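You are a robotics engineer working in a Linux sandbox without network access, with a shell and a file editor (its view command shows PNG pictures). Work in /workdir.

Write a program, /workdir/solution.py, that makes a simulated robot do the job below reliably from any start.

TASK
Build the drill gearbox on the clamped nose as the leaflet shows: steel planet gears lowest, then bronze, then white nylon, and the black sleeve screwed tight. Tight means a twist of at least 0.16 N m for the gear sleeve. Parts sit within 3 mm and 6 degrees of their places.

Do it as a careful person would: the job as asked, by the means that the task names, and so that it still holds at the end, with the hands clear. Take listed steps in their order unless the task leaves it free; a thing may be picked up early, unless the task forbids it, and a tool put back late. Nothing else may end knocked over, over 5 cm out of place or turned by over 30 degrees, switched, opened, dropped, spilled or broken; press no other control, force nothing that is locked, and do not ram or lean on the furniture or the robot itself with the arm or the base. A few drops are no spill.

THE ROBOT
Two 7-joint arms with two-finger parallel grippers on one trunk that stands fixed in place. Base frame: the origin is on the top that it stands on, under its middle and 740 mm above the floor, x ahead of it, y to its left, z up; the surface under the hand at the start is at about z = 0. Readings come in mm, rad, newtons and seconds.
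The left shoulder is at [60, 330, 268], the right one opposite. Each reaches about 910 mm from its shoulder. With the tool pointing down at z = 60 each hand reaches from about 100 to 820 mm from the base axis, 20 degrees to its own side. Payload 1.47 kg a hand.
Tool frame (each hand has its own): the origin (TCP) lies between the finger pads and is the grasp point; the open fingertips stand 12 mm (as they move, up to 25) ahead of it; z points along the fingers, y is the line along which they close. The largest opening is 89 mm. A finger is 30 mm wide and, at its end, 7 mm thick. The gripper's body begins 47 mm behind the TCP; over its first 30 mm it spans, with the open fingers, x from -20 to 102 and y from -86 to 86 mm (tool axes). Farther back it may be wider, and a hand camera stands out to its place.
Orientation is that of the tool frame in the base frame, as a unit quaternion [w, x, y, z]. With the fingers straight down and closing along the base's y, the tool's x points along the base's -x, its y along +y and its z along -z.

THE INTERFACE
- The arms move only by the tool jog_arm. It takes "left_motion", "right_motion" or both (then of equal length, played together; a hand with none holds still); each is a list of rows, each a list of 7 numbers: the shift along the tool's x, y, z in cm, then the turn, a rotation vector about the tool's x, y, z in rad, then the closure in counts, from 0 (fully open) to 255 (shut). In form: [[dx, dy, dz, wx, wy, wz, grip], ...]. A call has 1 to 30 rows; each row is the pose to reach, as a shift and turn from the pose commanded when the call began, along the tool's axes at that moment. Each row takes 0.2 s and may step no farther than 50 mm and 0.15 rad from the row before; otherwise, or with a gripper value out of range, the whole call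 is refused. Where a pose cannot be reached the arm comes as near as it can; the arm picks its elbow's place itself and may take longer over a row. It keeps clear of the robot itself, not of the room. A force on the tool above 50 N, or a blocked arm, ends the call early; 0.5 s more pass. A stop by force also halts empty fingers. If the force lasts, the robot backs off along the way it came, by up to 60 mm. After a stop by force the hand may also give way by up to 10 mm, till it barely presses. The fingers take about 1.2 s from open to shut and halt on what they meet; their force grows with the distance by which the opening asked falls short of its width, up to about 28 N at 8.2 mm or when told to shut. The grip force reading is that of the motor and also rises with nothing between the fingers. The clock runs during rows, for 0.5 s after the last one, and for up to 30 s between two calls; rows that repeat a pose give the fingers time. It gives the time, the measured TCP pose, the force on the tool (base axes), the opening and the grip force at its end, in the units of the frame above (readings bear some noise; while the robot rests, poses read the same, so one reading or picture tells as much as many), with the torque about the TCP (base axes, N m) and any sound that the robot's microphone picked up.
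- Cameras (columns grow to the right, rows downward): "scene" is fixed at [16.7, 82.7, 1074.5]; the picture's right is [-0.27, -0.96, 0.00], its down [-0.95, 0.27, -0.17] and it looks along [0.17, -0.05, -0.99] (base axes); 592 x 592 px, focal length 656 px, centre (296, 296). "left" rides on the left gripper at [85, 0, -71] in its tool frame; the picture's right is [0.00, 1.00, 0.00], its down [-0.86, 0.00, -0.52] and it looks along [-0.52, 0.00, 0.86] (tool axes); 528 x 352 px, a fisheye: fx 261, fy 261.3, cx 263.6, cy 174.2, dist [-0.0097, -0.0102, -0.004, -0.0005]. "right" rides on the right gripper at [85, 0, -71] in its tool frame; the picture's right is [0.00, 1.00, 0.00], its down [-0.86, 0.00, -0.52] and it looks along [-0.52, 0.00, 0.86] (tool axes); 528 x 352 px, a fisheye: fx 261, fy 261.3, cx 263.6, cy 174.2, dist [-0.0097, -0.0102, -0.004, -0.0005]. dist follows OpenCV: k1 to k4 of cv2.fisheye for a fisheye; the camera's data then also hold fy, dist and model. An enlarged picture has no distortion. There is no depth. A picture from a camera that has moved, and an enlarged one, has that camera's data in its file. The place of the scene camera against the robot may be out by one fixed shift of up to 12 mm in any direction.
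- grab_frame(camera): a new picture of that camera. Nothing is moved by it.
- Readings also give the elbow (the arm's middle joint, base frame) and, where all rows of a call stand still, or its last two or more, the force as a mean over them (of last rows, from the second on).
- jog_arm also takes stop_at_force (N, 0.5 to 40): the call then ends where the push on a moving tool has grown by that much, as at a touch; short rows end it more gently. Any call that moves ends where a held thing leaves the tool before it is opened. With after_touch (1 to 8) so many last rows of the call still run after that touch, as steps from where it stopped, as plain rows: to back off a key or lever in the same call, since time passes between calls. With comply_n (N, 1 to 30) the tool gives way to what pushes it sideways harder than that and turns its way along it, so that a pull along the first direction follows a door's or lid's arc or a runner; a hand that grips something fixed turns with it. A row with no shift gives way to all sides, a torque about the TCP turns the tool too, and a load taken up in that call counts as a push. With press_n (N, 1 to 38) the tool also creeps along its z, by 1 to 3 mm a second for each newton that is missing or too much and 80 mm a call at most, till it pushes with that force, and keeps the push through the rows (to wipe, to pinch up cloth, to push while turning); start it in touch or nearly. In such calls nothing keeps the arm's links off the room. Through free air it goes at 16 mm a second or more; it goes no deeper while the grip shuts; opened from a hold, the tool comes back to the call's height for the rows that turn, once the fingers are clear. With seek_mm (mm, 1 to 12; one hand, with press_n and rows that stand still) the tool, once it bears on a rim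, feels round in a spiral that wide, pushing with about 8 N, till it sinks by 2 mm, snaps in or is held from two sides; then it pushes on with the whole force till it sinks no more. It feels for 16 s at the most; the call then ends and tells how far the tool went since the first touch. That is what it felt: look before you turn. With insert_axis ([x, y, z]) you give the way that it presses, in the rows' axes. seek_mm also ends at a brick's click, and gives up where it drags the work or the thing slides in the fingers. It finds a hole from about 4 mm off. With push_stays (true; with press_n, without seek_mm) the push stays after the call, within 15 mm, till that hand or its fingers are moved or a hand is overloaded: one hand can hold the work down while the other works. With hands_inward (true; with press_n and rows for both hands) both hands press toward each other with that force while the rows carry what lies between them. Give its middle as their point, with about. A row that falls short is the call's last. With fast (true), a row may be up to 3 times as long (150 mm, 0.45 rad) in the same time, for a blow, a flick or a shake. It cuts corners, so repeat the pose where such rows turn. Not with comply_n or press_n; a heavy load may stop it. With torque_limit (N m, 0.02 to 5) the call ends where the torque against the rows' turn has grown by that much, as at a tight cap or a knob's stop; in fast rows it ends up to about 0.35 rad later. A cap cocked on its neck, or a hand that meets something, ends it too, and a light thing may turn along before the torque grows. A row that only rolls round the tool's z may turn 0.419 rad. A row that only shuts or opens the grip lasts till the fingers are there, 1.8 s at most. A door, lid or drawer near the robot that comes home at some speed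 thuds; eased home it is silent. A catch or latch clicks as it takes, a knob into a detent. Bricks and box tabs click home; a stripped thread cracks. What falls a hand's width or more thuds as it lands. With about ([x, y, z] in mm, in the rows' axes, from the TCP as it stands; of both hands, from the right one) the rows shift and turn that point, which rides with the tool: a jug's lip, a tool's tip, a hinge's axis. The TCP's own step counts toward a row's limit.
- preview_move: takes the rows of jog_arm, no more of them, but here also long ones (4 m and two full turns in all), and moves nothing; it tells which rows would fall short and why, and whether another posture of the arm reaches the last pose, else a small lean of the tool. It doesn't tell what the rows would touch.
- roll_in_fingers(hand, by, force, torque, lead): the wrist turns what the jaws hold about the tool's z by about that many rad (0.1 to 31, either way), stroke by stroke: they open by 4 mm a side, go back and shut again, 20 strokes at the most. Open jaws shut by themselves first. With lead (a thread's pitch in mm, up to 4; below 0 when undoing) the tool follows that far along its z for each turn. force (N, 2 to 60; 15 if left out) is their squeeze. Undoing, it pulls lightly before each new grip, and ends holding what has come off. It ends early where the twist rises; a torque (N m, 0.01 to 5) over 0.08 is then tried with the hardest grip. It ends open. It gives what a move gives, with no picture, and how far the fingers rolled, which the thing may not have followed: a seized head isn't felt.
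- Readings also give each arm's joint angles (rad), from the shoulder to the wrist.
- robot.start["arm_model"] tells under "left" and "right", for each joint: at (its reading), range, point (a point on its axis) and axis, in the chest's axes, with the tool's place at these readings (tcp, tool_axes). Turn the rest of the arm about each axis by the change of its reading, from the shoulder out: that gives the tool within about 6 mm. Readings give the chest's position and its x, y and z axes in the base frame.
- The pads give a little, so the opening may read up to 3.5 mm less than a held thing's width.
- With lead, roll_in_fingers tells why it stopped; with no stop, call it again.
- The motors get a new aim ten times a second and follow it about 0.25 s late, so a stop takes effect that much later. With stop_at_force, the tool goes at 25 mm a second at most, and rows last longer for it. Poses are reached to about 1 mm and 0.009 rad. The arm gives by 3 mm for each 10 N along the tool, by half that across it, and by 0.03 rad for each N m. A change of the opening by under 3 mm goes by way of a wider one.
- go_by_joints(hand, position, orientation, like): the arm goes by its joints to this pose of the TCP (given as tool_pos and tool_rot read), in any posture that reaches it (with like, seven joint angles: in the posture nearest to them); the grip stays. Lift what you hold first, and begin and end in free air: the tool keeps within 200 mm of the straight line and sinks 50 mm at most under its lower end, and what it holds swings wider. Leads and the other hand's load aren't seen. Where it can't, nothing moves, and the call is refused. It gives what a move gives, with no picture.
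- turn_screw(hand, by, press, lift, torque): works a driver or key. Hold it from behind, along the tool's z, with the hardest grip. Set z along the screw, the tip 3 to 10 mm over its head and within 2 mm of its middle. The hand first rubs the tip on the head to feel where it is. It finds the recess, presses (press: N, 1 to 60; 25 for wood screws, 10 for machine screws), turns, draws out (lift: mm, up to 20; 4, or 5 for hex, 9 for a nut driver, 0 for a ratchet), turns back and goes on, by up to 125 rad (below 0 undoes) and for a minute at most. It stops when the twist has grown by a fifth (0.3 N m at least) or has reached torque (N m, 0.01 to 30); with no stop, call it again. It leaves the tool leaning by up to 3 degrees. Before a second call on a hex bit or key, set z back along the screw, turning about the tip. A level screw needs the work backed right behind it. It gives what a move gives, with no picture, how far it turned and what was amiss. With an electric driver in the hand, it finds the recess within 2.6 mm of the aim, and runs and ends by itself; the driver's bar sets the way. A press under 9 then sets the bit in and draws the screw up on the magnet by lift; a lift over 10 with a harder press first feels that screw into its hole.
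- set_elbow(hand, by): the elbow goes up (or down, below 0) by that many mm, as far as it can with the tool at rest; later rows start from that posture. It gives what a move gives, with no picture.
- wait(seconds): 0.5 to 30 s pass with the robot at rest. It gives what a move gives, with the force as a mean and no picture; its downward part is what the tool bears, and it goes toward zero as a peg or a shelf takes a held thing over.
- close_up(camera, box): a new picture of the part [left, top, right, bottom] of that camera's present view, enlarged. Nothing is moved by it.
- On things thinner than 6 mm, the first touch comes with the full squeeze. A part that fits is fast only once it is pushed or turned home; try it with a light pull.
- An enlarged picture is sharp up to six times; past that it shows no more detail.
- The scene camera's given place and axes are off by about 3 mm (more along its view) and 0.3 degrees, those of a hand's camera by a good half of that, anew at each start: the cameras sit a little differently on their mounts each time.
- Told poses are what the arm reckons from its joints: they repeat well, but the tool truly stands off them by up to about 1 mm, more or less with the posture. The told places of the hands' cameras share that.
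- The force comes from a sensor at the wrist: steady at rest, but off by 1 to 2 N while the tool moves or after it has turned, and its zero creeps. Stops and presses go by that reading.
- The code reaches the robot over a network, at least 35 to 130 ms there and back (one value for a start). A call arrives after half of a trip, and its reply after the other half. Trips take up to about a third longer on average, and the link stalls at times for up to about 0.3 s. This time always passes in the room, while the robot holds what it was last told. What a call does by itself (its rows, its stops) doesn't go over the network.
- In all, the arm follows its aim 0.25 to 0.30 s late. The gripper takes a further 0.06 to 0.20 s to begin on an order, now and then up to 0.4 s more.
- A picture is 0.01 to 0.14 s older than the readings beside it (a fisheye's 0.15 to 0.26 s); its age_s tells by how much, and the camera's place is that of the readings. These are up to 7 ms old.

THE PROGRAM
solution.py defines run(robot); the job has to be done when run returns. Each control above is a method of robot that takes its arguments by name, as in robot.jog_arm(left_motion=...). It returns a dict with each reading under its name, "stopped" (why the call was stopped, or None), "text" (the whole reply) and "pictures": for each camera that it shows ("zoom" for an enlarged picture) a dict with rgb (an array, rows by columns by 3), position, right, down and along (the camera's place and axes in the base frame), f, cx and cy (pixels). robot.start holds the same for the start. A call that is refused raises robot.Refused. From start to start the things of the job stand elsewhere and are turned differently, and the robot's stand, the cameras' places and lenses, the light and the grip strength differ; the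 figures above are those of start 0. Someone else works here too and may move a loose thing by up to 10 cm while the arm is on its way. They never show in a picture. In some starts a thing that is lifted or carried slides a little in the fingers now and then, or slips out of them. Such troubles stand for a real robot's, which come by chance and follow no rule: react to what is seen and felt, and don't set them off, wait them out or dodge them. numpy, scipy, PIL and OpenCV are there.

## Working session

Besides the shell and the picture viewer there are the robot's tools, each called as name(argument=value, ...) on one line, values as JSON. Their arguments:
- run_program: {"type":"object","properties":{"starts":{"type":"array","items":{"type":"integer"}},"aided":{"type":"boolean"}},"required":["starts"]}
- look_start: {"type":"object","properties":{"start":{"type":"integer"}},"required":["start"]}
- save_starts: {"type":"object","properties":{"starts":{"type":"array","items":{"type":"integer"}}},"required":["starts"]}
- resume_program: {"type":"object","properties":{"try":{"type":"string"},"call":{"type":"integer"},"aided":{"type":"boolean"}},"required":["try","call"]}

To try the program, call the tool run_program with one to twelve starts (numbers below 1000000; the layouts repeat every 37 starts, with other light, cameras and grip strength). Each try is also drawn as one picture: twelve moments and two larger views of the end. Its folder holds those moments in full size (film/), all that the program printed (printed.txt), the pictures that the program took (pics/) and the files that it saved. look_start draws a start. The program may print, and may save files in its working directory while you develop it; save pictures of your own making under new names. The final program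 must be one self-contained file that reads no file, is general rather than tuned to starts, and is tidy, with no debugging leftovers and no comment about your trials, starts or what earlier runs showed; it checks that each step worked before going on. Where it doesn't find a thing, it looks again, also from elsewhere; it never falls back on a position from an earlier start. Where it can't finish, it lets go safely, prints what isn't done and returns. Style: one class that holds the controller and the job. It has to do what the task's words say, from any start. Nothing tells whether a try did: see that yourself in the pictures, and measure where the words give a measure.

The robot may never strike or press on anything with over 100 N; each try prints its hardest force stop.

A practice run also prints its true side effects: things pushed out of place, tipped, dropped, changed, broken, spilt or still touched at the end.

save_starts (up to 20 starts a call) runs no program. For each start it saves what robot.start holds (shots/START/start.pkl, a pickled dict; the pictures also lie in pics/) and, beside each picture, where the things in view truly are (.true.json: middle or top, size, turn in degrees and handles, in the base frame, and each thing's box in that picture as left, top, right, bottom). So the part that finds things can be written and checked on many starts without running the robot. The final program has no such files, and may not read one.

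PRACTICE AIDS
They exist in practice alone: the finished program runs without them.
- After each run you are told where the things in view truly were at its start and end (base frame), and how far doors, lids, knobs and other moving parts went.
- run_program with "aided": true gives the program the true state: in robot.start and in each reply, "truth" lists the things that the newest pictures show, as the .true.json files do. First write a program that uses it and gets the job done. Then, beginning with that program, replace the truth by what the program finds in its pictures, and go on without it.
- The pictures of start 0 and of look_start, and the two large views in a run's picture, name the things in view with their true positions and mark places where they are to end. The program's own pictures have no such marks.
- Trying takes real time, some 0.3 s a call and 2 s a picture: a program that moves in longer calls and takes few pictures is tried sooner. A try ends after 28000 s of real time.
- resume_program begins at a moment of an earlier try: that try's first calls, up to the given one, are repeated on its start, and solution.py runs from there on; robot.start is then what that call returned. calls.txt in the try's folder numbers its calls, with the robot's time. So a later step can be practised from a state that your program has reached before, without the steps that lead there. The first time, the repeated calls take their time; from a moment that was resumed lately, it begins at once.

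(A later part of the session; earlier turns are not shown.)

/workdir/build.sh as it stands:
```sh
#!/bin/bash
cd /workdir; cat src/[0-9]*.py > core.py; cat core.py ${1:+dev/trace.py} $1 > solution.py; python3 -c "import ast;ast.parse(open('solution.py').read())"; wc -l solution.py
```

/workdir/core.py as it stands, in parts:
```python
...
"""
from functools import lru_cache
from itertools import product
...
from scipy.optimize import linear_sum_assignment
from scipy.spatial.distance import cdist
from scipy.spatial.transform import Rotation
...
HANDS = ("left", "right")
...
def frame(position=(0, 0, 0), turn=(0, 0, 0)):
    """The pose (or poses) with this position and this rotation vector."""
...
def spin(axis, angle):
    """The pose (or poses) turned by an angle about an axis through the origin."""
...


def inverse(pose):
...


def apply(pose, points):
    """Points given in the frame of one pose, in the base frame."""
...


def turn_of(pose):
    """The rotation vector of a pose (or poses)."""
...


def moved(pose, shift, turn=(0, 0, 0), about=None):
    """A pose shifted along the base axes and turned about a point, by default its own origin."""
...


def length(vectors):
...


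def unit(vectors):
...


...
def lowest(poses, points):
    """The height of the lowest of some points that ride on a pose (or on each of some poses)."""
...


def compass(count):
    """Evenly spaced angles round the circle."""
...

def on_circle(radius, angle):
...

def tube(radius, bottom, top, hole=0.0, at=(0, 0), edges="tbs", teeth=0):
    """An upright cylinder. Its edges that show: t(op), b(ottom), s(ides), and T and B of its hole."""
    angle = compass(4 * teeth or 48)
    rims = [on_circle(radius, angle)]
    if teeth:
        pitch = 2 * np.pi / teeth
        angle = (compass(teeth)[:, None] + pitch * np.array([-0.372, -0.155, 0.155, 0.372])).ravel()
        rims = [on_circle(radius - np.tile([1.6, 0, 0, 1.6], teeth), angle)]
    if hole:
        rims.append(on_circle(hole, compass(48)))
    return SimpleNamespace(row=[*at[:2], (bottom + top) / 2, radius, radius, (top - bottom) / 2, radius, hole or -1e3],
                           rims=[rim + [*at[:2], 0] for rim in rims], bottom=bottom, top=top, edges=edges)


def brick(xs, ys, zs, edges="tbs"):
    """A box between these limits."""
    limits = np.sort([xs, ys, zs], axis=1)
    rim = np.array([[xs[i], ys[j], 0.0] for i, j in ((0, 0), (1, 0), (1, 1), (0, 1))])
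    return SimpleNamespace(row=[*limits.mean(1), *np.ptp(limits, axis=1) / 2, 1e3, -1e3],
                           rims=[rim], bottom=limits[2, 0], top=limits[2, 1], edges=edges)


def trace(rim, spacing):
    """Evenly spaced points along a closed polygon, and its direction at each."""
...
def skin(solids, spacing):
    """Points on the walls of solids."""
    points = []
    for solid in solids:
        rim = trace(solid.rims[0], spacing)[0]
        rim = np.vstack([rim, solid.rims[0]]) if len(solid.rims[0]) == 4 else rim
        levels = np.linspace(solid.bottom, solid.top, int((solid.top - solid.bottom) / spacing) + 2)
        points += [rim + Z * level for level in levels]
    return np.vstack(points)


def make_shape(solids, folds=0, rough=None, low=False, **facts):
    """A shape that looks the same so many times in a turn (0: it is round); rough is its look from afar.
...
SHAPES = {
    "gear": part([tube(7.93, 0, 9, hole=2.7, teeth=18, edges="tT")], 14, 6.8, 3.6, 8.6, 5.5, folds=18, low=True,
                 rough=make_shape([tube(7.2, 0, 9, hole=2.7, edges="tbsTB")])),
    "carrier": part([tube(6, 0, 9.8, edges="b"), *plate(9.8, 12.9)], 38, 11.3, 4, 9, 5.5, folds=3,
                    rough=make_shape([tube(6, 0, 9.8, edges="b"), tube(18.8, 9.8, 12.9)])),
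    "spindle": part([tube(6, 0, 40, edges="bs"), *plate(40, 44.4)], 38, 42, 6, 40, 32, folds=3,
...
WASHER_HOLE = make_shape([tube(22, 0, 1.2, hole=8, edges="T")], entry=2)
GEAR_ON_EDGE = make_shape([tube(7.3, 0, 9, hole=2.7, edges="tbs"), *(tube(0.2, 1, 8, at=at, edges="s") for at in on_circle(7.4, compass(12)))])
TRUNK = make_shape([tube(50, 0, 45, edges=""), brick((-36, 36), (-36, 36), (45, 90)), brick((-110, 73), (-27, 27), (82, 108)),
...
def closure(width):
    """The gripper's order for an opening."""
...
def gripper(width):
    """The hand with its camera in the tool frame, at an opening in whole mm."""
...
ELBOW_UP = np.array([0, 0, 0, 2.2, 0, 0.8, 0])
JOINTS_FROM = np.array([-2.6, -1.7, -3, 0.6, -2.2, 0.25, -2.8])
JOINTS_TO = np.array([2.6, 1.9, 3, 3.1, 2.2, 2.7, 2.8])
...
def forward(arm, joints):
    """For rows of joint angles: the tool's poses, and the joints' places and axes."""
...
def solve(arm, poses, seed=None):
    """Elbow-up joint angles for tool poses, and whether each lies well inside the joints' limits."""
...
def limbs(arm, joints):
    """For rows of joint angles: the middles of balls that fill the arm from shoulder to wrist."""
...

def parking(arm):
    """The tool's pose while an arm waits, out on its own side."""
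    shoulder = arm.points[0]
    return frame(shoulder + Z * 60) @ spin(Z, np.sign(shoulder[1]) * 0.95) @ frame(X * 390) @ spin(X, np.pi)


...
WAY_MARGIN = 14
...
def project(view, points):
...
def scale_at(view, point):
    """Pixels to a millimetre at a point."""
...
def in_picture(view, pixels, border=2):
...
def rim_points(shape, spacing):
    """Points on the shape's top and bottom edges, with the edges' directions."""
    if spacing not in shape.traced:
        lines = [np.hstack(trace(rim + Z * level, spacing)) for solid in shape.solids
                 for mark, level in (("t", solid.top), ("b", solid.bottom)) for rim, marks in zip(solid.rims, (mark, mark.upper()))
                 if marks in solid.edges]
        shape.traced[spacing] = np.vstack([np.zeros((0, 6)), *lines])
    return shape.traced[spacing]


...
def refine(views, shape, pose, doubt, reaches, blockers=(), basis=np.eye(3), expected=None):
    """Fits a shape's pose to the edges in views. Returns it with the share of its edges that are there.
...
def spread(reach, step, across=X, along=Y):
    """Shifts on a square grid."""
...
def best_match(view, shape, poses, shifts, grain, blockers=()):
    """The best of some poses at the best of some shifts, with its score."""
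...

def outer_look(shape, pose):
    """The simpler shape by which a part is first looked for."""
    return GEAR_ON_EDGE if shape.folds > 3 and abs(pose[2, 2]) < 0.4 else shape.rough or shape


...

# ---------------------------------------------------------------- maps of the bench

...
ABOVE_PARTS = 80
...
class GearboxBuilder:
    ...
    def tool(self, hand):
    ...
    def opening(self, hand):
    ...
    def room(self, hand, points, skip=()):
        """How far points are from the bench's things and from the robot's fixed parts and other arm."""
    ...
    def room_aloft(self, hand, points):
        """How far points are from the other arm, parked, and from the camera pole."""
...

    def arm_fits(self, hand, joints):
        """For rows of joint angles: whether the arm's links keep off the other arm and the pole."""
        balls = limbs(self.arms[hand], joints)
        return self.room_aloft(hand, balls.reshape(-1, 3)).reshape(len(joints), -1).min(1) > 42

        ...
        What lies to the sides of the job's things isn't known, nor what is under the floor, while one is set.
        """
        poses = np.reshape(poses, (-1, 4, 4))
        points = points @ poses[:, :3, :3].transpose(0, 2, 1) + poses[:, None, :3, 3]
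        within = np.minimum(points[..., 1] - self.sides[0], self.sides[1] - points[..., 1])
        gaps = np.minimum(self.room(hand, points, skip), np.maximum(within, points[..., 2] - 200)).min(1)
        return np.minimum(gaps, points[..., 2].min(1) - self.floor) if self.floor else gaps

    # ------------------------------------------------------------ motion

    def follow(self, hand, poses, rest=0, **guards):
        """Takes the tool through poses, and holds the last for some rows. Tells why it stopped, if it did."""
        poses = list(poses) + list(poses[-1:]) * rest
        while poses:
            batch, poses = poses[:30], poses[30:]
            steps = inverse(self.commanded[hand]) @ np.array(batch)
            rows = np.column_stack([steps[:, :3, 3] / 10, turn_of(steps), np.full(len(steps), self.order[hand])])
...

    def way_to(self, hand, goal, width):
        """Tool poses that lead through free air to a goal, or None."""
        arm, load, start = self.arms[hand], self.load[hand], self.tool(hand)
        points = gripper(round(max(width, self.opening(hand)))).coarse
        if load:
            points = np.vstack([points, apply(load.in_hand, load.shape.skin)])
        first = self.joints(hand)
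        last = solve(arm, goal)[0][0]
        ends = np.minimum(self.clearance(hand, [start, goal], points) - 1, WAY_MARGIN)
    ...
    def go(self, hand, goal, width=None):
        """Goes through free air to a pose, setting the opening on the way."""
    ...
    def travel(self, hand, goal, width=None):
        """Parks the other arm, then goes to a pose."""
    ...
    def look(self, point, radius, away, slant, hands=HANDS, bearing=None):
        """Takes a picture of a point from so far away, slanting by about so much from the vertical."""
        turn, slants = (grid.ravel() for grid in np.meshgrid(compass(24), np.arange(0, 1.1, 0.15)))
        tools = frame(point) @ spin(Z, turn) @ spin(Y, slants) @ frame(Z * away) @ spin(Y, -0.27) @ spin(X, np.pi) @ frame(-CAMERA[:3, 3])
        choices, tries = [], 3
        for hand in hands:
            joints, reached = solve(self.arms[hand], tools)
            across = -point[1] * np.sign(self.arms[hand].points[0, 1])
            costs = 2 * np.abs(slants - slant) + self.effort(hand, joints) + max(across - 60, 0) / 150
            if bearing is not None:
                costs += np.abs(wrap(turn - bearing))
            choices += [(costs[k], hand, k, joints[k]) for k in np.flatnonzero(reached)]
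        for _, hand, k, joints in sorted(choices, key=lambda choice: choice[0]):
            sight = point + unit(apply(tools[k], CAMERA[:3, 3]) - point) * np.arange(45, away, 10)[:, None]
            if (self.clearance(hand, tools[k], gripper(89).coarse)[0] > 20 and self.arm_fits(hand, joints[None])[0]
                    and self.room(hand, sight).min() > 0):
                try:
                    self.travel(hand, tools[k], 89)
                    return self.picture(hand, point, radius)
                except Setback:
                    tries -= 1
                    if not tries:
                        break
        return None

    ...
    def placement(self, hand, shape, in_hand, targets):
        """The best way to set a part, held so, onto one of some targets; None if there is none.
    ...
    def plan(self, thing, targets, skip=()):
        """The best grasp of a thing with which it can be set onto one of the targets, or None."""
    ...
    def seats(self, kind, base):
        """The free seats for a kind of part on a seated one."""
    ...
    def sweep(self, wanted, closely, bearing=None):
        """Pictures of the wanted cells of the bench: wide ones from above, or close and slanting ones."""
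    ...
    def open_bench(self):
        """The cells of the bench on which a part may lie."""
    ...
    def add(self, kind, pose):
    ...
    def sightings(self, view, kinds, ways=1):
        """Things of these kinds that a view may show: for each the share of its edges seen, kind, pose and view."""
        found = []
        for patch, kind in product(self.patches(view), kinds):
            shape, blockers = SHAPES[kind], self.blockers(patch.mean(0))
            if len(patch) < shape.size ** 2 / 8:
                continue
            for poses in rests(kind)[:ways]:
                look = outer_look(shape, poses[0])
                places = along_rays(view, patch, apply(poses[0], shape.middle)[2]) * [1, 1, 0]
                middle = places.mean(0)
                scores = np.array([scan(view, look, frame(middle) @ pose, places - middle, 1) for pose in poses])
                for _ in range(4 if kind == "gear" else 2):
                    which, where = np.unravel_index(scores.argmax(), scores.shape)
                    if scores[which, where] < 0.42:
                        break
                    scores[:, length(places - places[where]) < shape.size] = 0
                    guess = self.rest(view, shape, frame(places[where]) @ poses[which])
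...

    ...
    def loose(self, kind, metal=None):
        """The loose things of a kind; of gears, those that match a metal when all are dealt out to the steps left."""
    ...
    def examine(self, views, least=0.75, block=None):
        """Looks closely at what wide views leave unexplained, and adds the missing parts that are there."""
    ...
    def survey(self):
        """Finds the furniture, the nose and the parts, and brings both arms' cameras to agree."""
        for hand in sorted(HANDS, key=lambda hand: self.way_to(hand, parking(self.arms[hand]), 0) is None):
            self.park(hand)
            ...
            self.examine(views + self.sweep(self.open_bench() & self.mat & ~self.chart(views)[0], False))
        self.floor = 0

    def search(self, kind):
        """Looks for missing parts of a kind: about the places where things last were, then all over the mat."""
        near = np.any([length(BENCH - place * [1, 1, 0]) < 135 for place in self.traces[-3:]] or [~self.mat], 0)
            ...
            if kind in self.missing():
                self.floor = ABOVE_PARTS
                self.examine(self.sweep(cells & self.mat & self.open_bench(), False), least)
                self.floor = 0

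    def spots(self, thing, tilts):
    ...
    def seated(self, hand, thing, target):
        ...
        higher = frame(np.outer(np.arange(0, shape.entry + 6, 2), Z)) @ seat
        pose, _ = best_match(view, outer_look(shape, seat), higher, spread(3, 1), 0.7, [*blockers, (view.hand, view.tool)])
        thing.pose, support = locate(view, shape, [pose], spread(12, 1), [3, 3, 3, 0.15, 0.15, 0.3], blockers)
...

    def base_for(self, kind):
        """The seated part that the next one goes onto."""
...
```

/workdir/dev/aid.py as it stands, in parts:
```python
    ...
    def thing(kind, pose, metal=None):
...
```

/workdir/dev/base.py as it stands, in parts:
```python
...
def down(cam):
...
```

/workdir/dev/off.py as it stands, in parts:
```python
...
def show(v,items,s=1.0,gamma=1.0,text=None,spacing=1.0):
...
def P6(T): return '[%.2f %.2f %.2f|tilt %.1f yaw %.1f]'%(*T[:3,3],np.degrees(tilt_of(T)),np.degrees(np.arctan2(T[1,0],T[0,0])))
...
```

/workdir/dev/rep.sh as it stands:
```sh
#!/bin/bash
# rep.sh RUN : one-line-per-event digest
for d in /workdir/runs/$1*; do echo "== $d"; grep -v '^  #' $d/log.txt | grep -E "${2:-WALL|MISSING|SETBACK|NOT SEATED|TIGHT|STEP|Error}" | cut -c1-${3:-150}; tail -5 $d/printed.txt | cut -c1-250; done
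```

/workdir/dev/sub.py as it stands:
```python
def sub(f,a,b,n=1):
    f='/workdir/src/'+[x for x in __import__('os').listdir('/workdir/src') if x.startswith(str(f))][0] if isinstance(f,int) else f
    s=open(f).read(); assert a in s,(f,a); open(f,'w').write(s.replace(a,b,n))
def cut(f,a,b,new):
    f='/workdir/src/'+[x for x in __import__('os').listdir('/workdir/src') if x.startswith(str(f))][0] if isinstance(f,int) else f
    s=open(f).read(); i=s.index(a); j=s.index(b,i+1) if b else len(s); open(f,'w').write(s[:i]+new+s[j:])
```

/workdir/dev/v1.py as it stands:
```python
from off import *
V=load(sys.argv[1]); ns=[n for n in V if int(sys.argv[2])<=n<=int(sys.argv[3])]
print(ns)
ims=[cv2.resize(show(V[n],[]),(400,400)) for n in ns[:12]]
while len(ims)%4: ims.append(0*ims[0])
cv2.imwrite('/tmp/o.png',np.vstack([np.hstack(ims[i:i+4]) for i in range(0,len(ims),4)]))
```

View /tmp/o.png

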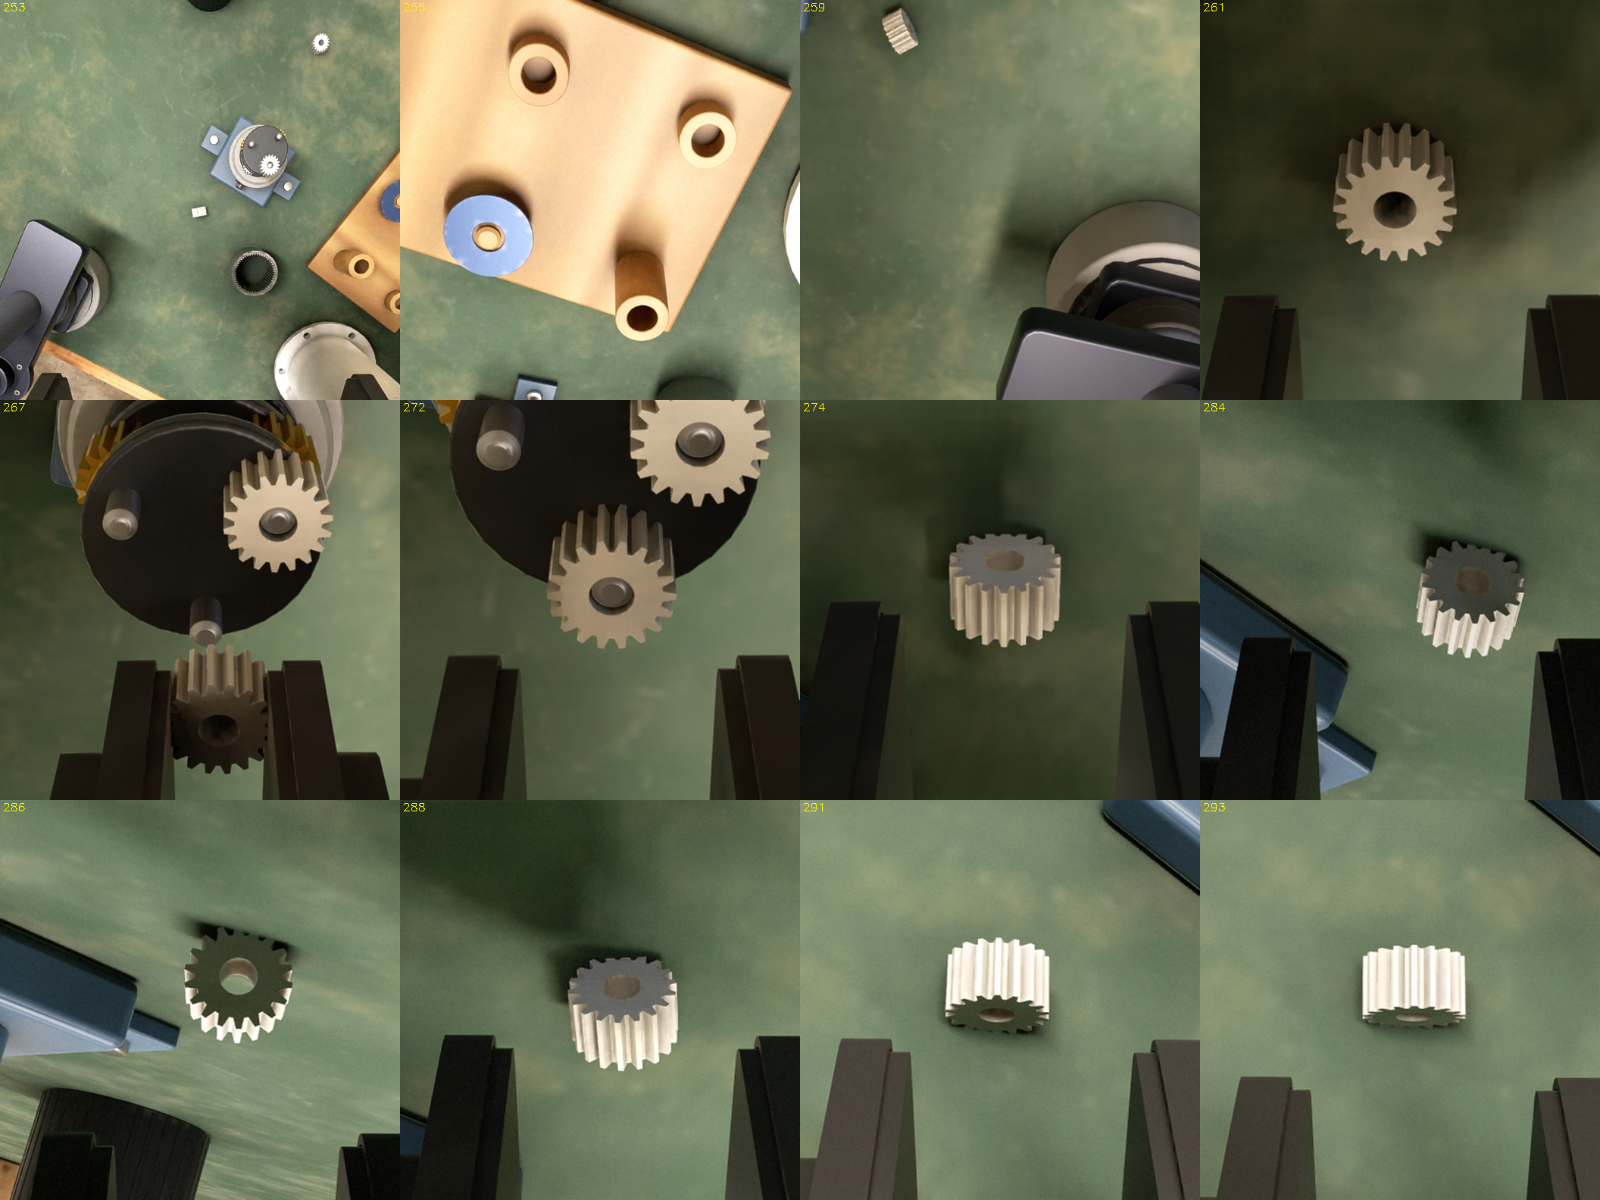

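```bash
cd /workdir
grep -h "FOUND sleeve" runs/031_start2/log.txt; grep -h "FOUND" runs/031_start26/log.txt | cut -c1-100
PYTHONPATH=dev python3 - <<'E'
from sub import *
sub(1,"from scipy.spatial.distance import cdist","from scipy.sparse.csgraph import dijkstra\nfrom scipy.spatial.distance import cdist")
cut(6,"    def arm_fits","    # ------------------------------------------------------------ motion",'''    def arm_room(self, hand, joints):
        """For rows of joint angles: how far the arm's links keep off the other arm and the pole."""
        balls = limbs(self.arms[hand], joints)
        return self.room_aloft(hand, balls.reshape(-1, 3)).reshape(len(joints), -1).min(1) - 42

    def clearance(self, hand, poses, points, skip=()):
        """For each tool pose: how near these points of the tool frame come to anything but the bench.

        What stands to the sides of the job's things isn't known, so the hand stays high there.
        """
        poses = np.reshape(poses, (-1, 4, 4))
        points = points @ poses[:, :3, :3].transpose(0, 2, 1) + poses[:, None, :3, 3]
        within = np.minimum(points[..., 1] - self.sides[0], self.sides[1] - points[..., 1])
        return np.minimum(self.room(hand, points, skip), np.maximum(within, points[..., 2] - 200)).min(1)

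''')
cut(6,"    def way_to","    def go(",'''    def way_to(self, hand, goal, width=0):
        """Tool poses that lead through free air to a goal, or None. But for its ends, the way stays above the floor."""
        arm, load = self.arms[hand], self.load[hand]
        points = gripper(round(max(width, self.opening(hand)))).coarse
        if load:
            points = np.vstack([points, apply(load.in_hand, load.shape.skin)])
        ends, postures = np.array([self.tool(hand), goal]), np.array([self.joints(hand), solve(arm, goal)[0][0]])
        gaps, lows = self.clearance(hand, ends, points) - 1, lowest(ends, points) - 2
        arm_gap = min(self.arm_room(hand, postures).min() - 3, 0)

        def free(joints):
            poses = forward(arm, joints)[0]
            apart = poses[:, None, :3, 3] - ends[:, :3, 3]
            gap = np.minimum((gaps + 0.07 * length(apart)).min(1), WAY_MARGIN)
            low = np.minimum((lows + np.maximum(length(apart[..., :2]) - 30, 0)).min(1), self.floor)
            return (self.clearance(hand, poses, points) > gap) & (lowest(poses, points) > low) & (self.arm_room(hand, joints) > arm_gap)

        corners = postures if free(glide(postures, 0.4)).all() else shortest_way(np.vstack([postures, stations(arm, ends, postures)]), free)
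        if corners is None:
            return None
        poses = forward(arm, glide(corners, 0.15))[0]
        pace = np.clip(self.clearance(hand, poses[1:], points) / WAY_MARGIN, 0.3, 1)
        steps = np.maximum(length(np.diff(poses[:, :3, 3], axis=0)) / 36, length(turn_of(poses[1:] @ inverse(poses[:-1]))) / 0.115)
        rows = np.unique(np.floor(np.append(0, np.cumsum(steps / pace))), return_index=True)[1][1:]
        return [*poses[rows], goal]

''')
sub(6,"self.clearance(hand, tools[k], gripper(89).coarse)[0] > 20 and self.arm_fits(hand, joints[None])[0]\n                    and self.room(hand, sight).min() > 0",
 "self.clearance(hand, tools[k], gripper(89).coarse)[0] > 20 and self.arm_room(hand, joints[None])[0] > 0\n                    and lowest(tools[k], gripper(89).corners) > self.floor and self.room(hand, sight).min() > 0")
sub(7,"self.arm_fits(hand, joints[None])[0]","self.arm_room(hand, joints[None])[0] > 0",5)
sub(8,"        self.floor = 0\n\n    def search","\n    def search")
sub(8,"                self.floor = ABOVE_PARTS\n                self.examine(self.sweep(cells & self.mat & self.open_bench(), False), least)\n                self.floor = 0\n","                self.examine(self.sweep(cells & self.mat & self.open_bench(), False), least)\n")
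sub(8,"parking(self.arms[hand]), 0) is None","parking(self.arms[hand])) is None")
sub(9,"        self.floor = 0\n","")
sub(3,"def parking(arm):",'''def glide(corners, step):
    """Rows of joint angles along straight lines through corners, about so many rows of a move apart."""
    return np.vstack([np.linspace(a, b, int(length((b - a) * ROWS_A_RAD) / step) + 2) for a, b in zip(corners, corners[1:])])


def stations(arm, ends, postures):
    """Joint angles through which a way between two poses may lead: round about both, and high up."""
    found = []
    for pose, posture in zip(ends, postures):
        ways = unit(np.vstack([Z, -pose[:3, 2], Z - pose[:3, 2], on_circle(1, compass(8)) + 0.1 * Z, on_circle(1, compass(8)) + 1.2 * Z]))
        shifts = np.vstack([ways * 45, ways * 110, ways[:3] * 180, ways[:3] * 260])
        joints, reached = solve(arm, frame(shifts) @ pose, posture)
        found.append(joints[reached])
    first, last = postures
    for share, (reach, height) in product((0, 0.5, 1), ((260, 60), (400, 60), (330, 180))):
        swing = (first + (last - first) * share)[0] * arm.axes[0, 2]
        aloft = solve(arm, frame(arm.points[0] + on_circle(reach, swing) + Z * height) @ spin(X, np.pi))[0][0]
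        found.append([[*aloft[:6], roll] for roll in np.linspace(first[6], last[6], 3)])
    return np.vstack(found)


def shortest_way(nodes, free):
    """The corners of the shortest way from the first of some rows of joint angles to the second, or None."""
    nodes = np.vstack([nodes[:2], nodes[2:][free(nodes[2:])]])
    costs = cdist(nodes * ROWS_A_RAD, nodes * ROWS_A_RAD) + 1
    for end in (0, 1):
        heading = unit((nodes - nodes[end]) * ROWS_A_RAD) / ROWS_A_RAD
        blocked = ~free(nodes[end] + heading * 0.5) | ~free(nodes[end] + heading * np.minimum(costs[:, [end]] - 1, 2))
        costs[end, blocked] = costs[blocked, end] = np.inf
    passed = set()
    for _ in range(400):
        before = dijkstra(costs, indices=1, return_predecessors=True)[1]
        if before[0] < 0:
            break
        way = [0]
        while way[-1] != 1:
            way.append(before[way[-1]])
        for edge in zip(way, way[1:]):
            if edge not in passed and not all(free(glide(nodes[list(edge)], step)).all() for step in (2.5, 0.4)):
                costs[edge] = costs[edge[::-1]] = np.inf
                break
            passed.add(edge)
        else:
            return nodes[way]
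    return None


def parking(arm):''')
sub(3,"JOINTS_FROM =","ROWS_A_RAD = np.array([12, 12, 5, 11, 7, 9, 8])\nJOINTS_FROM =")
E
cat > dev/kin.py <<'E'
"""offline kinematic robot: follows commands exactly, no pictures"""
from off import *
class Kin(GearboxBuilder):
    rows=0
    def setpose(self,hand,T):
        q=solve(self.arms[hand],T)[0][0]; x,y,z,w=Rotation.from_matrix(T[:3,:3]).as_quat()
        self.readings={**self.readings,hand+'_tool_pos':T[:3,3]+self.offset[hand],hand+'_tool_rot':[w,x,y,z],hand+'_joint angles':q}
        self.commanded[hand]=T
    def setw(self,hand):
        w=np.interp(self.order[hand],[0,50,100,150,200,230,255],[88.8,72.2,54,36.6,18.9,8.1,-.8])
        if self.order[hand]==255: w=self.wanted
        self.readings={**self.readings,hand+'_gripper_width':w}
    def follow(self,hand,poses,rest=0,**g):
        poses=list(poses); prev=self.commanded[hand]
        for p in poses:
            d=inverse(prev)@p; assert length(d[:3,3])<50 and length(turn_of(d))<.15,('step',length(d[:3,3]),length(turn_of(d))); prev=p
        self.rows+=len(poses)+rest; self.setpose(hand,poses[-1]); self.setw(hand)
    def grip(self,hand,width): self.order[hand]=closure(width); self.setw(hand)
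    def pick(self,thing,grasp): self.wanted=thing.shape.width; super().pick(thing,grasp)
    def picture(self,hand,point,radius): return None
def fromdump(run,name):
    i=int(run.split('start')[1]); b=Kin(SimpleNamespace(start=pickle.load(open(f'/workdir/shots/{i%37}/start.pkl','rb'))))
    d=pickle.load(open(f'/workdir/runs/{run}/{name}.pkl','rb')); r=d.pop('readings',None); b.__dict__.update(d); b.floor=ABOVE_PARTS
    for t in b.things+[t for t in b.load.values() if t]: t.shape=SHAPES[t.kind]
    for h in HANDS: b.setpose(h,b.commanded[h]); b.order[h]=0; b.setw(h)
    return b
E
cat > dev/k1.py <<'E'
from kin import *
for run,name,kind,metal in (('031_start7','s04','carrier',None),('031_start26','s01','gear','steel'),('031_start3','s03','gear','steel'),('030_start8','s05','gear','bronze')):
    b=fromdump(run,name); seats=b.seats(kind,b.base_for(kind))
    for th in b.loose(kind,metal):
        b=fromdump(run,name); seats=b.seats(kind,b.base_for(kind)); th=[t for t in b.things if np.allclose(t.pose,th.pose)][0]
        g=b.plan(th,seats); print(run,P6(th.pose),g.hand,P6(g.tool@spin(X,np.pi)))
        try:
            t=time.time(); b.rows=0; b.travel(g.hand,g.standoff,g.opening); print('  to',b.rows,'%.1fs'%(time.time()-t))
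            b.pick(th,g); w=b.placement(g.hand,th.shape,th.in_hand,seats)
            t=time.time(); b.rows=0; b.travel(g.hand,moved(w.tool,Z*w.target.hover)); print('  back',b.rows,'%.1fs'%(time.time()-t))
        except Setback as e: print('  ',e,'%.1fs'%(time.time()-t))
E
./build.sh dev/full.py; cd dev; python3 k1.py
```

```text
FOUND sleeve [282.4 31.4 0.2|tilt 0.3 yaw 2] (0.9914754219093286, 0.85, 51) []
FOUND block [287.1 -183.1 0.0|tilt 0.0 yaw 4]  []
FOUND sleeve [251.1 281.0 0.2|tilt 0.4 yaw 3] (0.9711887156608738, 0.85, 58) []
FOUND washer [320.6 -183.1 12.4|tilt 1.1 yaw 0] (1.0, 0.85, 38) []
FOUND ring [151.8 23.9 0.2|tilt 0.4 yaw 4] (0.9244386261239484, 0.85, 51) []
FOUND carrier [227.5 -131.3 0.3|tilt 2.9 yaw 71] (0.8692376332251007, 0.85, 42) []
FOUND gear [291.3 -17.0 0.1|tilt 0.6 yaw 14] (0.9338475037586306, 0.85, 44) [[0.11, 0.6, 0.1], [0.26
FOUND gear [78.6 15.6 0.1|tilt 0.5 yaw 15] (0.917013224397563, 0.85, 46) [[-0.62, -0.4, 0.1], [-0.63
FOUND gear [234.0 81.3 0.0|tilt 0.3 yaw 16] (0.9117807210916066, 0.85, 51) [[-0.57, 0.89, 0.11], [-0
FOUND gear [360.6 98.2 0.0|tilt 0.2 yaw 9] (0.8975925722797395, 0.85, 48) [[-0.66, -0.37, 0.19]]
FOUND gear [37.8 134.3 0.0|tilt 0.3 yaw 0] (0.8966526944001216, 0.85, 56) [[0.29, 0.54, 0.19]]
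FOUND gear [332.3 -37.8 0.0|tilt 0.3 yaw -1] (0.8875859475728471, 0.85, 44) [[-0.53, 0.97, 0.13], [-
FOUND gear [297.0 53.6 0.0|tilt 0.3 yaw 13] (0.8765491965872894, 0.85, 48) [[-0.56, 0.88, 0.18]]
FOUND motor [366.9 -51.2 0.0|tilt 0.2 yaw -1] (0.8349187828509043, 0.75, 44) []
FOUND spindle [315.2 33.3 0.1|tilt 1.2 yaw 43] (0.7959517957573568, 0.75, 48) []
FOUND gear [184.8 167.5 0.1|tilt 0.5 yaw 3] (0.8825004429177418, 0.85, 98) [[-0.61, -0.86, 0.22]]
FOUND gear [157.0 -101.1 0.0|tilt 0.4 yaw 2] (0.8146686752144917, 0.75, 84) [[0.25, 0.98, 0.21]]
FOUND spindle [308.7 7.9 5.5|tilt 71.1 yaw -84] (0.8480274201942689, 0.75, 113) []
1669 solution.py
031_start7 [90.53 -51.44 0.20|tilt 2.1 yaw 28.7] right [95.67 -52.55 31.10|tilt 14.9 yaw -179.5]
  to 9 0.5s
  back 9 0.8s
031_start7 [415.58 -97.45 0.15|tilt 1.6 yaw 104.4] right [414.95 -98.10 31.74|tilt 1.6 yaw 150.0]
  to 11 0.5s
  back 12 0.8s
031_start26 [78.56 15.62 0.07|tilt 0.5 yaw 15.4] left [85.87 17.51 30.34|tilt 45.5 yaw -164.9]
  to 37 0.7s
   there is no free way for the hand 0.4s
031_start26 [360.55 98.18 0.02|tilt 0.2 yaw 9.0] left [360.48 98.10 28.61|tilt 0.2 yaw -0.0]
  to 18 0.5s
  back 9 0.5s
031_start26 [184.84 167.46 0.06|tilt 0.5 yaw 3.1] right [184.82 167.24 28.65|tilt 0.5 yaw 60.0]
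  to 61 1.1s
  back 16 0.5s
031_start3 [14.73 161.12 0.07|tilt 0.5 yaw 13.2] right [9.28 164.17 28.60|tilt 0.5 yaw 150.0]
  to 16 0.9s
  back 23 1.6s
030_start8 [71.45 84.39 0.06|tilt 0.5 yaw 15.6] right [71.33 96.10 28.56|tilt 0.5 yaw 90.0]
  to 10 0.4s
  back 10 0.4s
030_start8 [308.32 -35.73 0.03|tilt 0.2 yaw 7.8] right [308.41 -35.67 28.61|tilt 0.2 yaw 120.0]
  to 7 0.4s
  back 7 0.5s
030_start8 [356.68 -22.88 0.01|tilt 0.1 yaw 1.4] right [356.71 -22.87 28.59|tilt 0.1 yaw 105.0]
  to 8 0.4s
  back 9 0.5s
```

```bash
cd /workdir/dev && cat > k2.py <<'E'
from kin import *
b=fromdump('031_start26','s01'); seats=b.seats('gear',b.base_for('gear'))
th=[t for t in b.loose('gear','steel') if t.pose[0,3]<100][0]
g=b.plan(th,seats); b.travel(g.hand,g.standoff,g.opening); b.pick(th,g); w=b.placement(g.hand,th.shape,th.in_hand,seats)
goal=moved(w.tool,Z*w.target.hover); hand=g.hand
print(b.tool(hand),goal,b.joints(hand),solve(b.arms[hand],goal))
pts=np.vstack([gripper(14).coarse,apply(th.in_hand,th.shape.skin)])
print(b.clearance(hand,[b.tool(hand),goal],pts), b.arm_room(hand,np.array([b.joints(hand),solve(b.arms[hand],goal)[0][0]])))
sw=core.shortest_way
def dbg(nodes,free):
    print(len(nodes),free(nodes).astype(int)); return sw(nodes,free)
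core.shortest_way=dbg
print(b.way_to(hand,goal))
for d in (X,Y,-Y,Z,-b.tool(hand)[:3,2]):
    print(d,b.clearance(hand,frame(np.outer(np.arange(0,100,10),d))@b.tool(hand),pts))
E
python3 k2.py
```

```text
[[ -0.68  -0.26  -0.69 113.72]
 [ -0.18   0.97  -0.18  24.9 ]
 [  0.71   0.    -0.7   68.63]
 [  0.     0.     0.     1.  ]] [[ -0.19  -0.96  -0.19 228.72]
 [ -0.68   0.27  -0.68  -3.  ]
 [  0.71   0.    -0.71 118.93]
 [  0.     0.     0.     1.  ]] [ 0.95  0.04  0.    2.63  0.89  1.04 -2.62] (array([[ 0.88, -0.26,  0.  ,  2.8 ,  1.46,  0.62, -2.22]]), array([ True]))
[11.34 13.66] [166.43 217.36]
116 [1 1 0 1 1 0 0 0 0 0 0 0 0 1 1 0 0 0 0 0 1 1 1 1 0 0 0 0 0 0 0 0 1 1 1 1 0 0 1 1 1 1 1 1 1 1 1 1 1 1 1 1 1 1 1 1 1 1 1 1 1 1 1 1 1 1 1 1 1 1 1 1 1 1 1 1 1 1 1 1 1 1 1 1 1 1 1 1 1 1 1 1 1 1 1 1 1 1 1
 1 1 1 1 1 1 1 1 1 1 1 1 1 1 1 1 1]
None
[1. 0. 0.] [11.34  3.14 -1.55 -1.81  3.75  2.24 -1.95 -1.1   2.23  2.07]
[0. 1. 0.] [11.34  9.94  9.44 10.76 13.88 17.07 36.43 44.77 53.61 60.  ]
[-0. -1. -0.] [11.34 12.56 12.56 12.56 10.26  7.47  6.99 11.14  7.75  8.99]
[0. 0. 1.] [11.34  6.85  2.6   2.59  2.59  3.18  9.23 16.19 19.6  24.72]
[0.69 0.18 0.7 ] [11.34  6.52  9.12 16.14 23.17 30.19 45.06 52.24 60.   60.  ]
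```

```bash
cd /workdir && PYTHONPATH=dev python3 - <<'E'
from sub import *
sub(6,"        def free(joints):","        def free(joints, margin):")
sub(6,"length(apart)).min(1), WAY_MARGIN)","length(apart)).min(1), margin)")
sub(6,'''        corners = postures if free(glide(postures, 0.4)).all() else shortest_way(np.vstack([postures, stations(arm, ends, postures)]), free)
        if corners is None:
''','''        corners = postures if free(glide(postures, 0.4), WAY_MARGIN).all() else None
        for margin in (WAY_MARGIN, 5, 1.5):
            if corners is None:
                corners = shortest_way(np.vstack([postures, stations(arm, ends, postures)]), partial(free, margin=margin))
        if corners is None:
''')
sub(1,"import lru_cache","import lru_cache, partial")
E
./build.sh dev/full.py; cd dev; python3 k1.py | sed -n 7,10p
cat > v2.py <<'E'
from kin import *
run=sys.argv[1]; V=load(run); b=fromdump(run,'s00')
P=np.array([float(a) for a in sys.argv[2:5]]); R=float(sys.argv[5])
ims=[]
for n,v in V.items():
    if n>int(sys.argv[6]): break
    p=project(v,P)
    if in_picture(v,p,5):
        s=scale_at(v,P); im=show(v,[(t.shape,t.pose) for t in b.things if t.kind not in('leaflet','tray')],s=1,spacing=4)
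        M=np.float32([[150/(R*s),0,150-p[0]*150/(R*s)],[0,150/(R*s),150-p[1]*150/(R*s)]])
        im=cv2.warpAffine(im,M,(300,300),flags=cv2.INTER_CUBIC); cv2.putText(im,'%d s%.1f'%(n,s),(3,14),0,.5,(0,255,255),1); ims.append(im)
ims=ims[:15]
while len(ims)%5: ims.append(0*ims[0])
cv2.imwrite('/tmp/o.png',np.vstack([np.hstack(ims[i:i+5]) for i in range(0,len(ims),5)]))
E
python3 v2.py 031_start26 230 -220 10 130 100
```

```text
1672 solution.py
031_start26 [78.56 15.62 0.07|tilt 0.5 yaw 15.4] left [85.87 17.51 30.34|tilt 45.5 yaw -164.9]
  to 37 0.7s
  back 14 1.0s
031_start26 [360.55 98.18 0.02|tilt 0.2 yaw 9.0] left [360.48 98.10 28.61|tilt 0.2 yaw -0.0]
```

View /tmp/o.png

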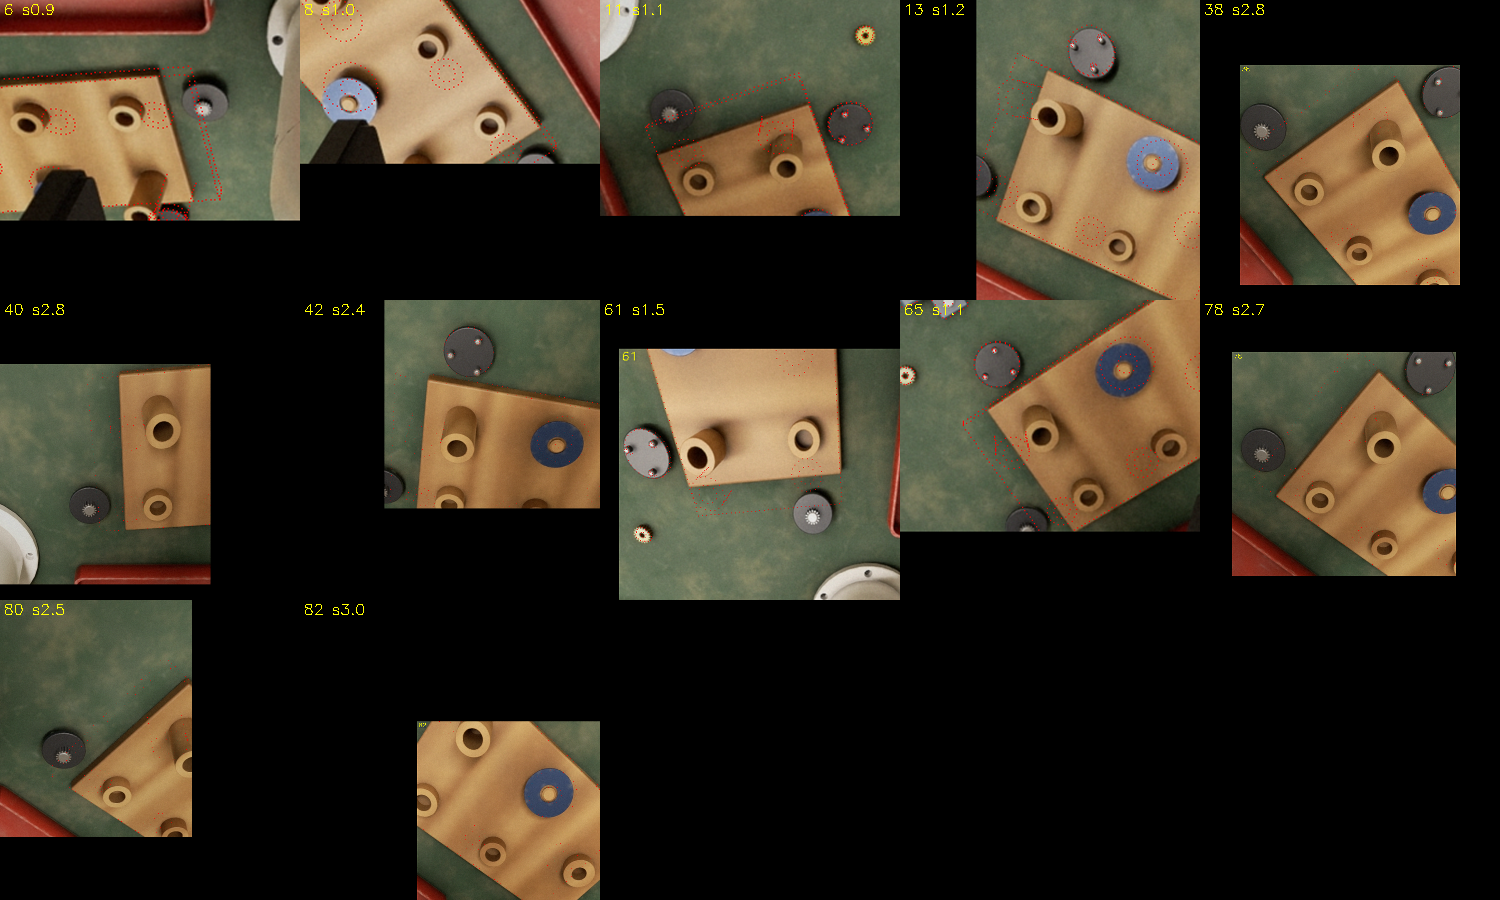

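```bash
cd /workdir && PYTHONPATH=dev python3 - <<'E'
from sub import *
cut(2,"def tube(","def brick(",'''def tube(radius, bottom, top, hole=0.0, at=(0, 0), edges="tbs", teeth=0):
    """An upright cylinder. Its edges that show: t(op), b(ottom), s(ides), r(ibs), and T and B of its hole."""
    wall = rim = on_circle(radius, compass(48))
    if teeth:
        angle = (compass(teeth)[:, None] + 2 * np.pi / teeth * np.array([-0.372, -0.155, 0.155, 0.372])).ravel()
        wall, rim = on_circle(radius - 0.8, angle), on_circle(radius - np.tile([1.6, 0, 0, 1.6], teeth), angle)
    rims = [rim, on_circle(hole, compass(48))] if hole else [rim]
    return SimpleNamespace(row=[*at[:2], (bottom + top) / 2, radius, radius, (top - bottom) / 2, radius, hole or -1e3],
                           wall=wall + [*at[:2], 0], rims=[rim + [*at[:2], 0] for rim in rims], bottom=bottom, top=top, edges=edges)


''')
sub(2,"                           rims=[rim], bottom","                           wall=rim, rims=[rim], bottom")
sub(2,"""        rim = trace(solid.rims[0], spacing)[0]
        rim = np.vstack([rim, solid.rims[0]]) if len(solid.rims[0]) == 4 else rim""","""        rim = trace(solid.wall, spacing)[0]
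        rim = np.vstack([rim, solid.wall]) if len(solid.wall) == 4 else rim""")
sub(4,"""        shape.traced[spacing] =""","""        for solid in (solid for solid in shape.solids if "r" in solid.edges):
            lines += [np.hstack([solid.rims[0] + Z * level, np.tile(Z, (len(solid.rims[0]), 1))])
                      for level in np.linspace(solid.bottom, solid.top, 5)[1:-1]]
        shape.traced[spacing] =""")
cut(2,"GEAR_ON_EDGE =","TRUNK =",'''GEAR_ON_EDGE = make_shape([tube(7.93, 0, 9, hole=2.7, teeth=18, edges="tbrTB")], folds=18, rough=make_shape(
    [tube(7.4, 0, 9, hole=2.7, edges="tbs"), *(tube(0.2, 1, 8, at=at, edges="s") for at in on_circle(7.5, compass(12)))]))
''')
cut(4,"def outer_look","# ---------------------------------------------------------------- maps",'''def looks(shape, pose):
    """The shape by which a part in a pose is made out, and the simpler one by which it is first looked for."""
    shape = GEAR_ON_EDGE if shape.folds > 3 and abs(pose[2, 2]) < 0.4 else shape
    return shape, shape.rough or shape


def locate(view, shape, guesses, shifts, doubt, blockers=(), basis=np.eye(3)):
    """Finds a shape in a close view near one of some poses. Returns its pose and the share of its edges seen."""
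    cover = [*blockers, (view.hand, view.tool)]
    shape, rough = looks(shape, guesses[0])
    pose, _ = best_match(view, rough, guesses, shifts, 0.7, cover)
    reaches = (2, 1.2, 0.7, 0.4, 0.3)
    if shape is GEAR_ON_EDGE:
        swung = [moved(pose, [0, 0, 0], Z * swing, apply(pose, shape.middle)) for swing in np.arange(-0.3, 0.31, 0.06)]
        pose, _ = best_match(view, rough, swung, spread(1.5, 0.5), 0.4, cover)
    if shape.folds > 2:
        toothed = shape.folds > 3
        count, grain = (6, 0.25) if toothed else (20, 0.6)
        turned = pose @ spin(Z, compass(count) / shape.folds)
        pose, _ = best_match(view, shape, turned, spread(5 * grain, grain, *view.axes[:2]), grain, cover)
        reaches = (0.5, 0.4, 0.3, 0.2) if toothed else reaches
    return refine([view], shape, pose, doubt, reaches, blockers, basis, guesses[0])


''')
sub(8,"look = outer_look(shape, poses[0])","look = looks(shape, poses[0])[1]")
sub(9,"outer_look(shape, seat)","looks(shape, seat)[1]")
E
./build.sh dev/full.py; cd dev; cat > g1.py <<'E'
from kin import *
V=load('031_start2'); sh=SHAPES['gear']; ims=[]
for n,v in V.items():
    if n<259: continue
    P=np.array([147.,-90,7]); 
    if not in_picture(v,project(v,P),8) or scale_at(v,P)<2 or n in(267,272): continue
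    G=frame(P)@spin(Z,0.55)@spin(Y,np.pi/2)@frame(-sh.middle)
    pose,s=locate(v,sh,[G],spread(6,1),[3,3,3,.06,.06,.3])
    pose2,s2=locate(v,sh,[G],spread(6,1),[3,3,.2,.06,.06,.3])
    print(n,'%.1f'%scale_at(v,P),apply(pose,sh.middle),P6(pose)[-22:],'%.2f'%s,apply(pose2,sh.middle),P6(pose2)[-22:],'%.2f'%s2)
    p=project(v,apply(pose,sh.middle)); s=scale_at(v,P); k=150/(13*s)
    im=show(v,[(GEAR_ON_EDGE,pose)],s=k,spacing=.5); c=(p+.5)*k
    im=cv2.warpAffine(im,np.float32([[1,0,150-c[0]],[0,1,150-c[1]]]),(300,300)); cv2.putText(im,str(n),(3,14),0,.5,(0,255,255),1); ims.append(im)
ims=ims[:15]
while len(ims)%5: ims.append(0*ims[0])
cv2.imwrite('/tmp/o.png',np.vstack([np.hstack(ims[i:i+5]) for i in range(0,len(ims),5)]))
E
python3 g1.py
```

```text
1674 solution.py
259 3.0 [147.6  -96.97   5.88] 8|tilt 90.0 yaw 132.4] 0.76 [147.56 -97.29   6.99] 9|tilt 90.0 yaw 129.8] 0.76
274 9.2 [148.46 -96.28   6.96] 6|tilt 90.0 yaw 131.1] 0.80 [148.44 -96.29   7.  ] 0|tilt 90.0 yaw 131.6] 0.81
284 8.4 [145.82 -92.51   6.44] 2|tilt 89.7 yaw 121.6] 0.83 [145.33 -92.82   6.88] 4|tilt 89.5 yaw 120.1] 0.82
286 8.7 [145.73 -92.44   6.52] 5|tilt 90.5 yaw 130.2] 0.87 [145.21 -92.78   6.68] 3|tilt 90.6 yaw 131.3] 0.88
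288 8.9 [145.74 -92.98   6.6 ] 9|tilt 89.8 yaw 123.5] 0.82 [145.5  -93.13   6.95] 3|tilt 89.7 yaw 122.4] 0.83
291 8.6 [144.39 -92.95   6.38] 6|tilt 89.7 yaw 121.7] 0.79 [144.1  -92.96   6.96] 3|tilt 89.6 yaw 121.0] 0.79
293 8.6 [144.04 -93.02   7.47] 9|tilt 88.9 yaw 122.4] 0.56 [144.21 -93.06   7.01] 3|tilt 89.0 yaw 122.7] 0.55
300 8.9 [144.38 -92.73   7.39] 7|tilt 89.8 yaw -41.6] 0.78 [144.49 -92.84   7.  ] 8|tilt 89.8 yaw -44.7] 0.76
310 8.5 [145.72 -92.58   6.5 ] 7|tilt 89.6 yaw 120.9] 0.84 [145.22 -92.82   6.87] 3|tilt 89.5 yaw 119.7] 0.84
324 2.5 [146.87 -92.36   8.47] 2|tilt 90.6 yaw 131.6] 0.66 [146.75 -93.24   7.01] 4|tilt 90.4 yaw 129.3] 0.66
357 2.6 [144.21 -91.83   5.73] 1|tilt 89.7 yaw 122.2] 0.66 [143.62 -92.01   6.99] 6|tilt 89.6 yaw 121.6] 0.66
371 2.2 [145.97 -95.92   5.18] |tilt 91.4 yaw -156.6] 0.75 [146.86 -96.95   6.99] |tilt 91.4 yaw -170.5] 0.75
375 9.9 [145.46 -92.65   7.24] 6|tilt 90.3 yaw 128.2] 0.81 [145.36 -92.72   7.03] 5|tilt 90.3 yaw 127.8] 0.81
382 8.9 [142.91 -90.7    6.46] 5|tilt 89.9 yaw 119.9] 0.73 [142.78 -90.63   6.98] 6|tilt 89.8 yaw 118.0] 0.75
```

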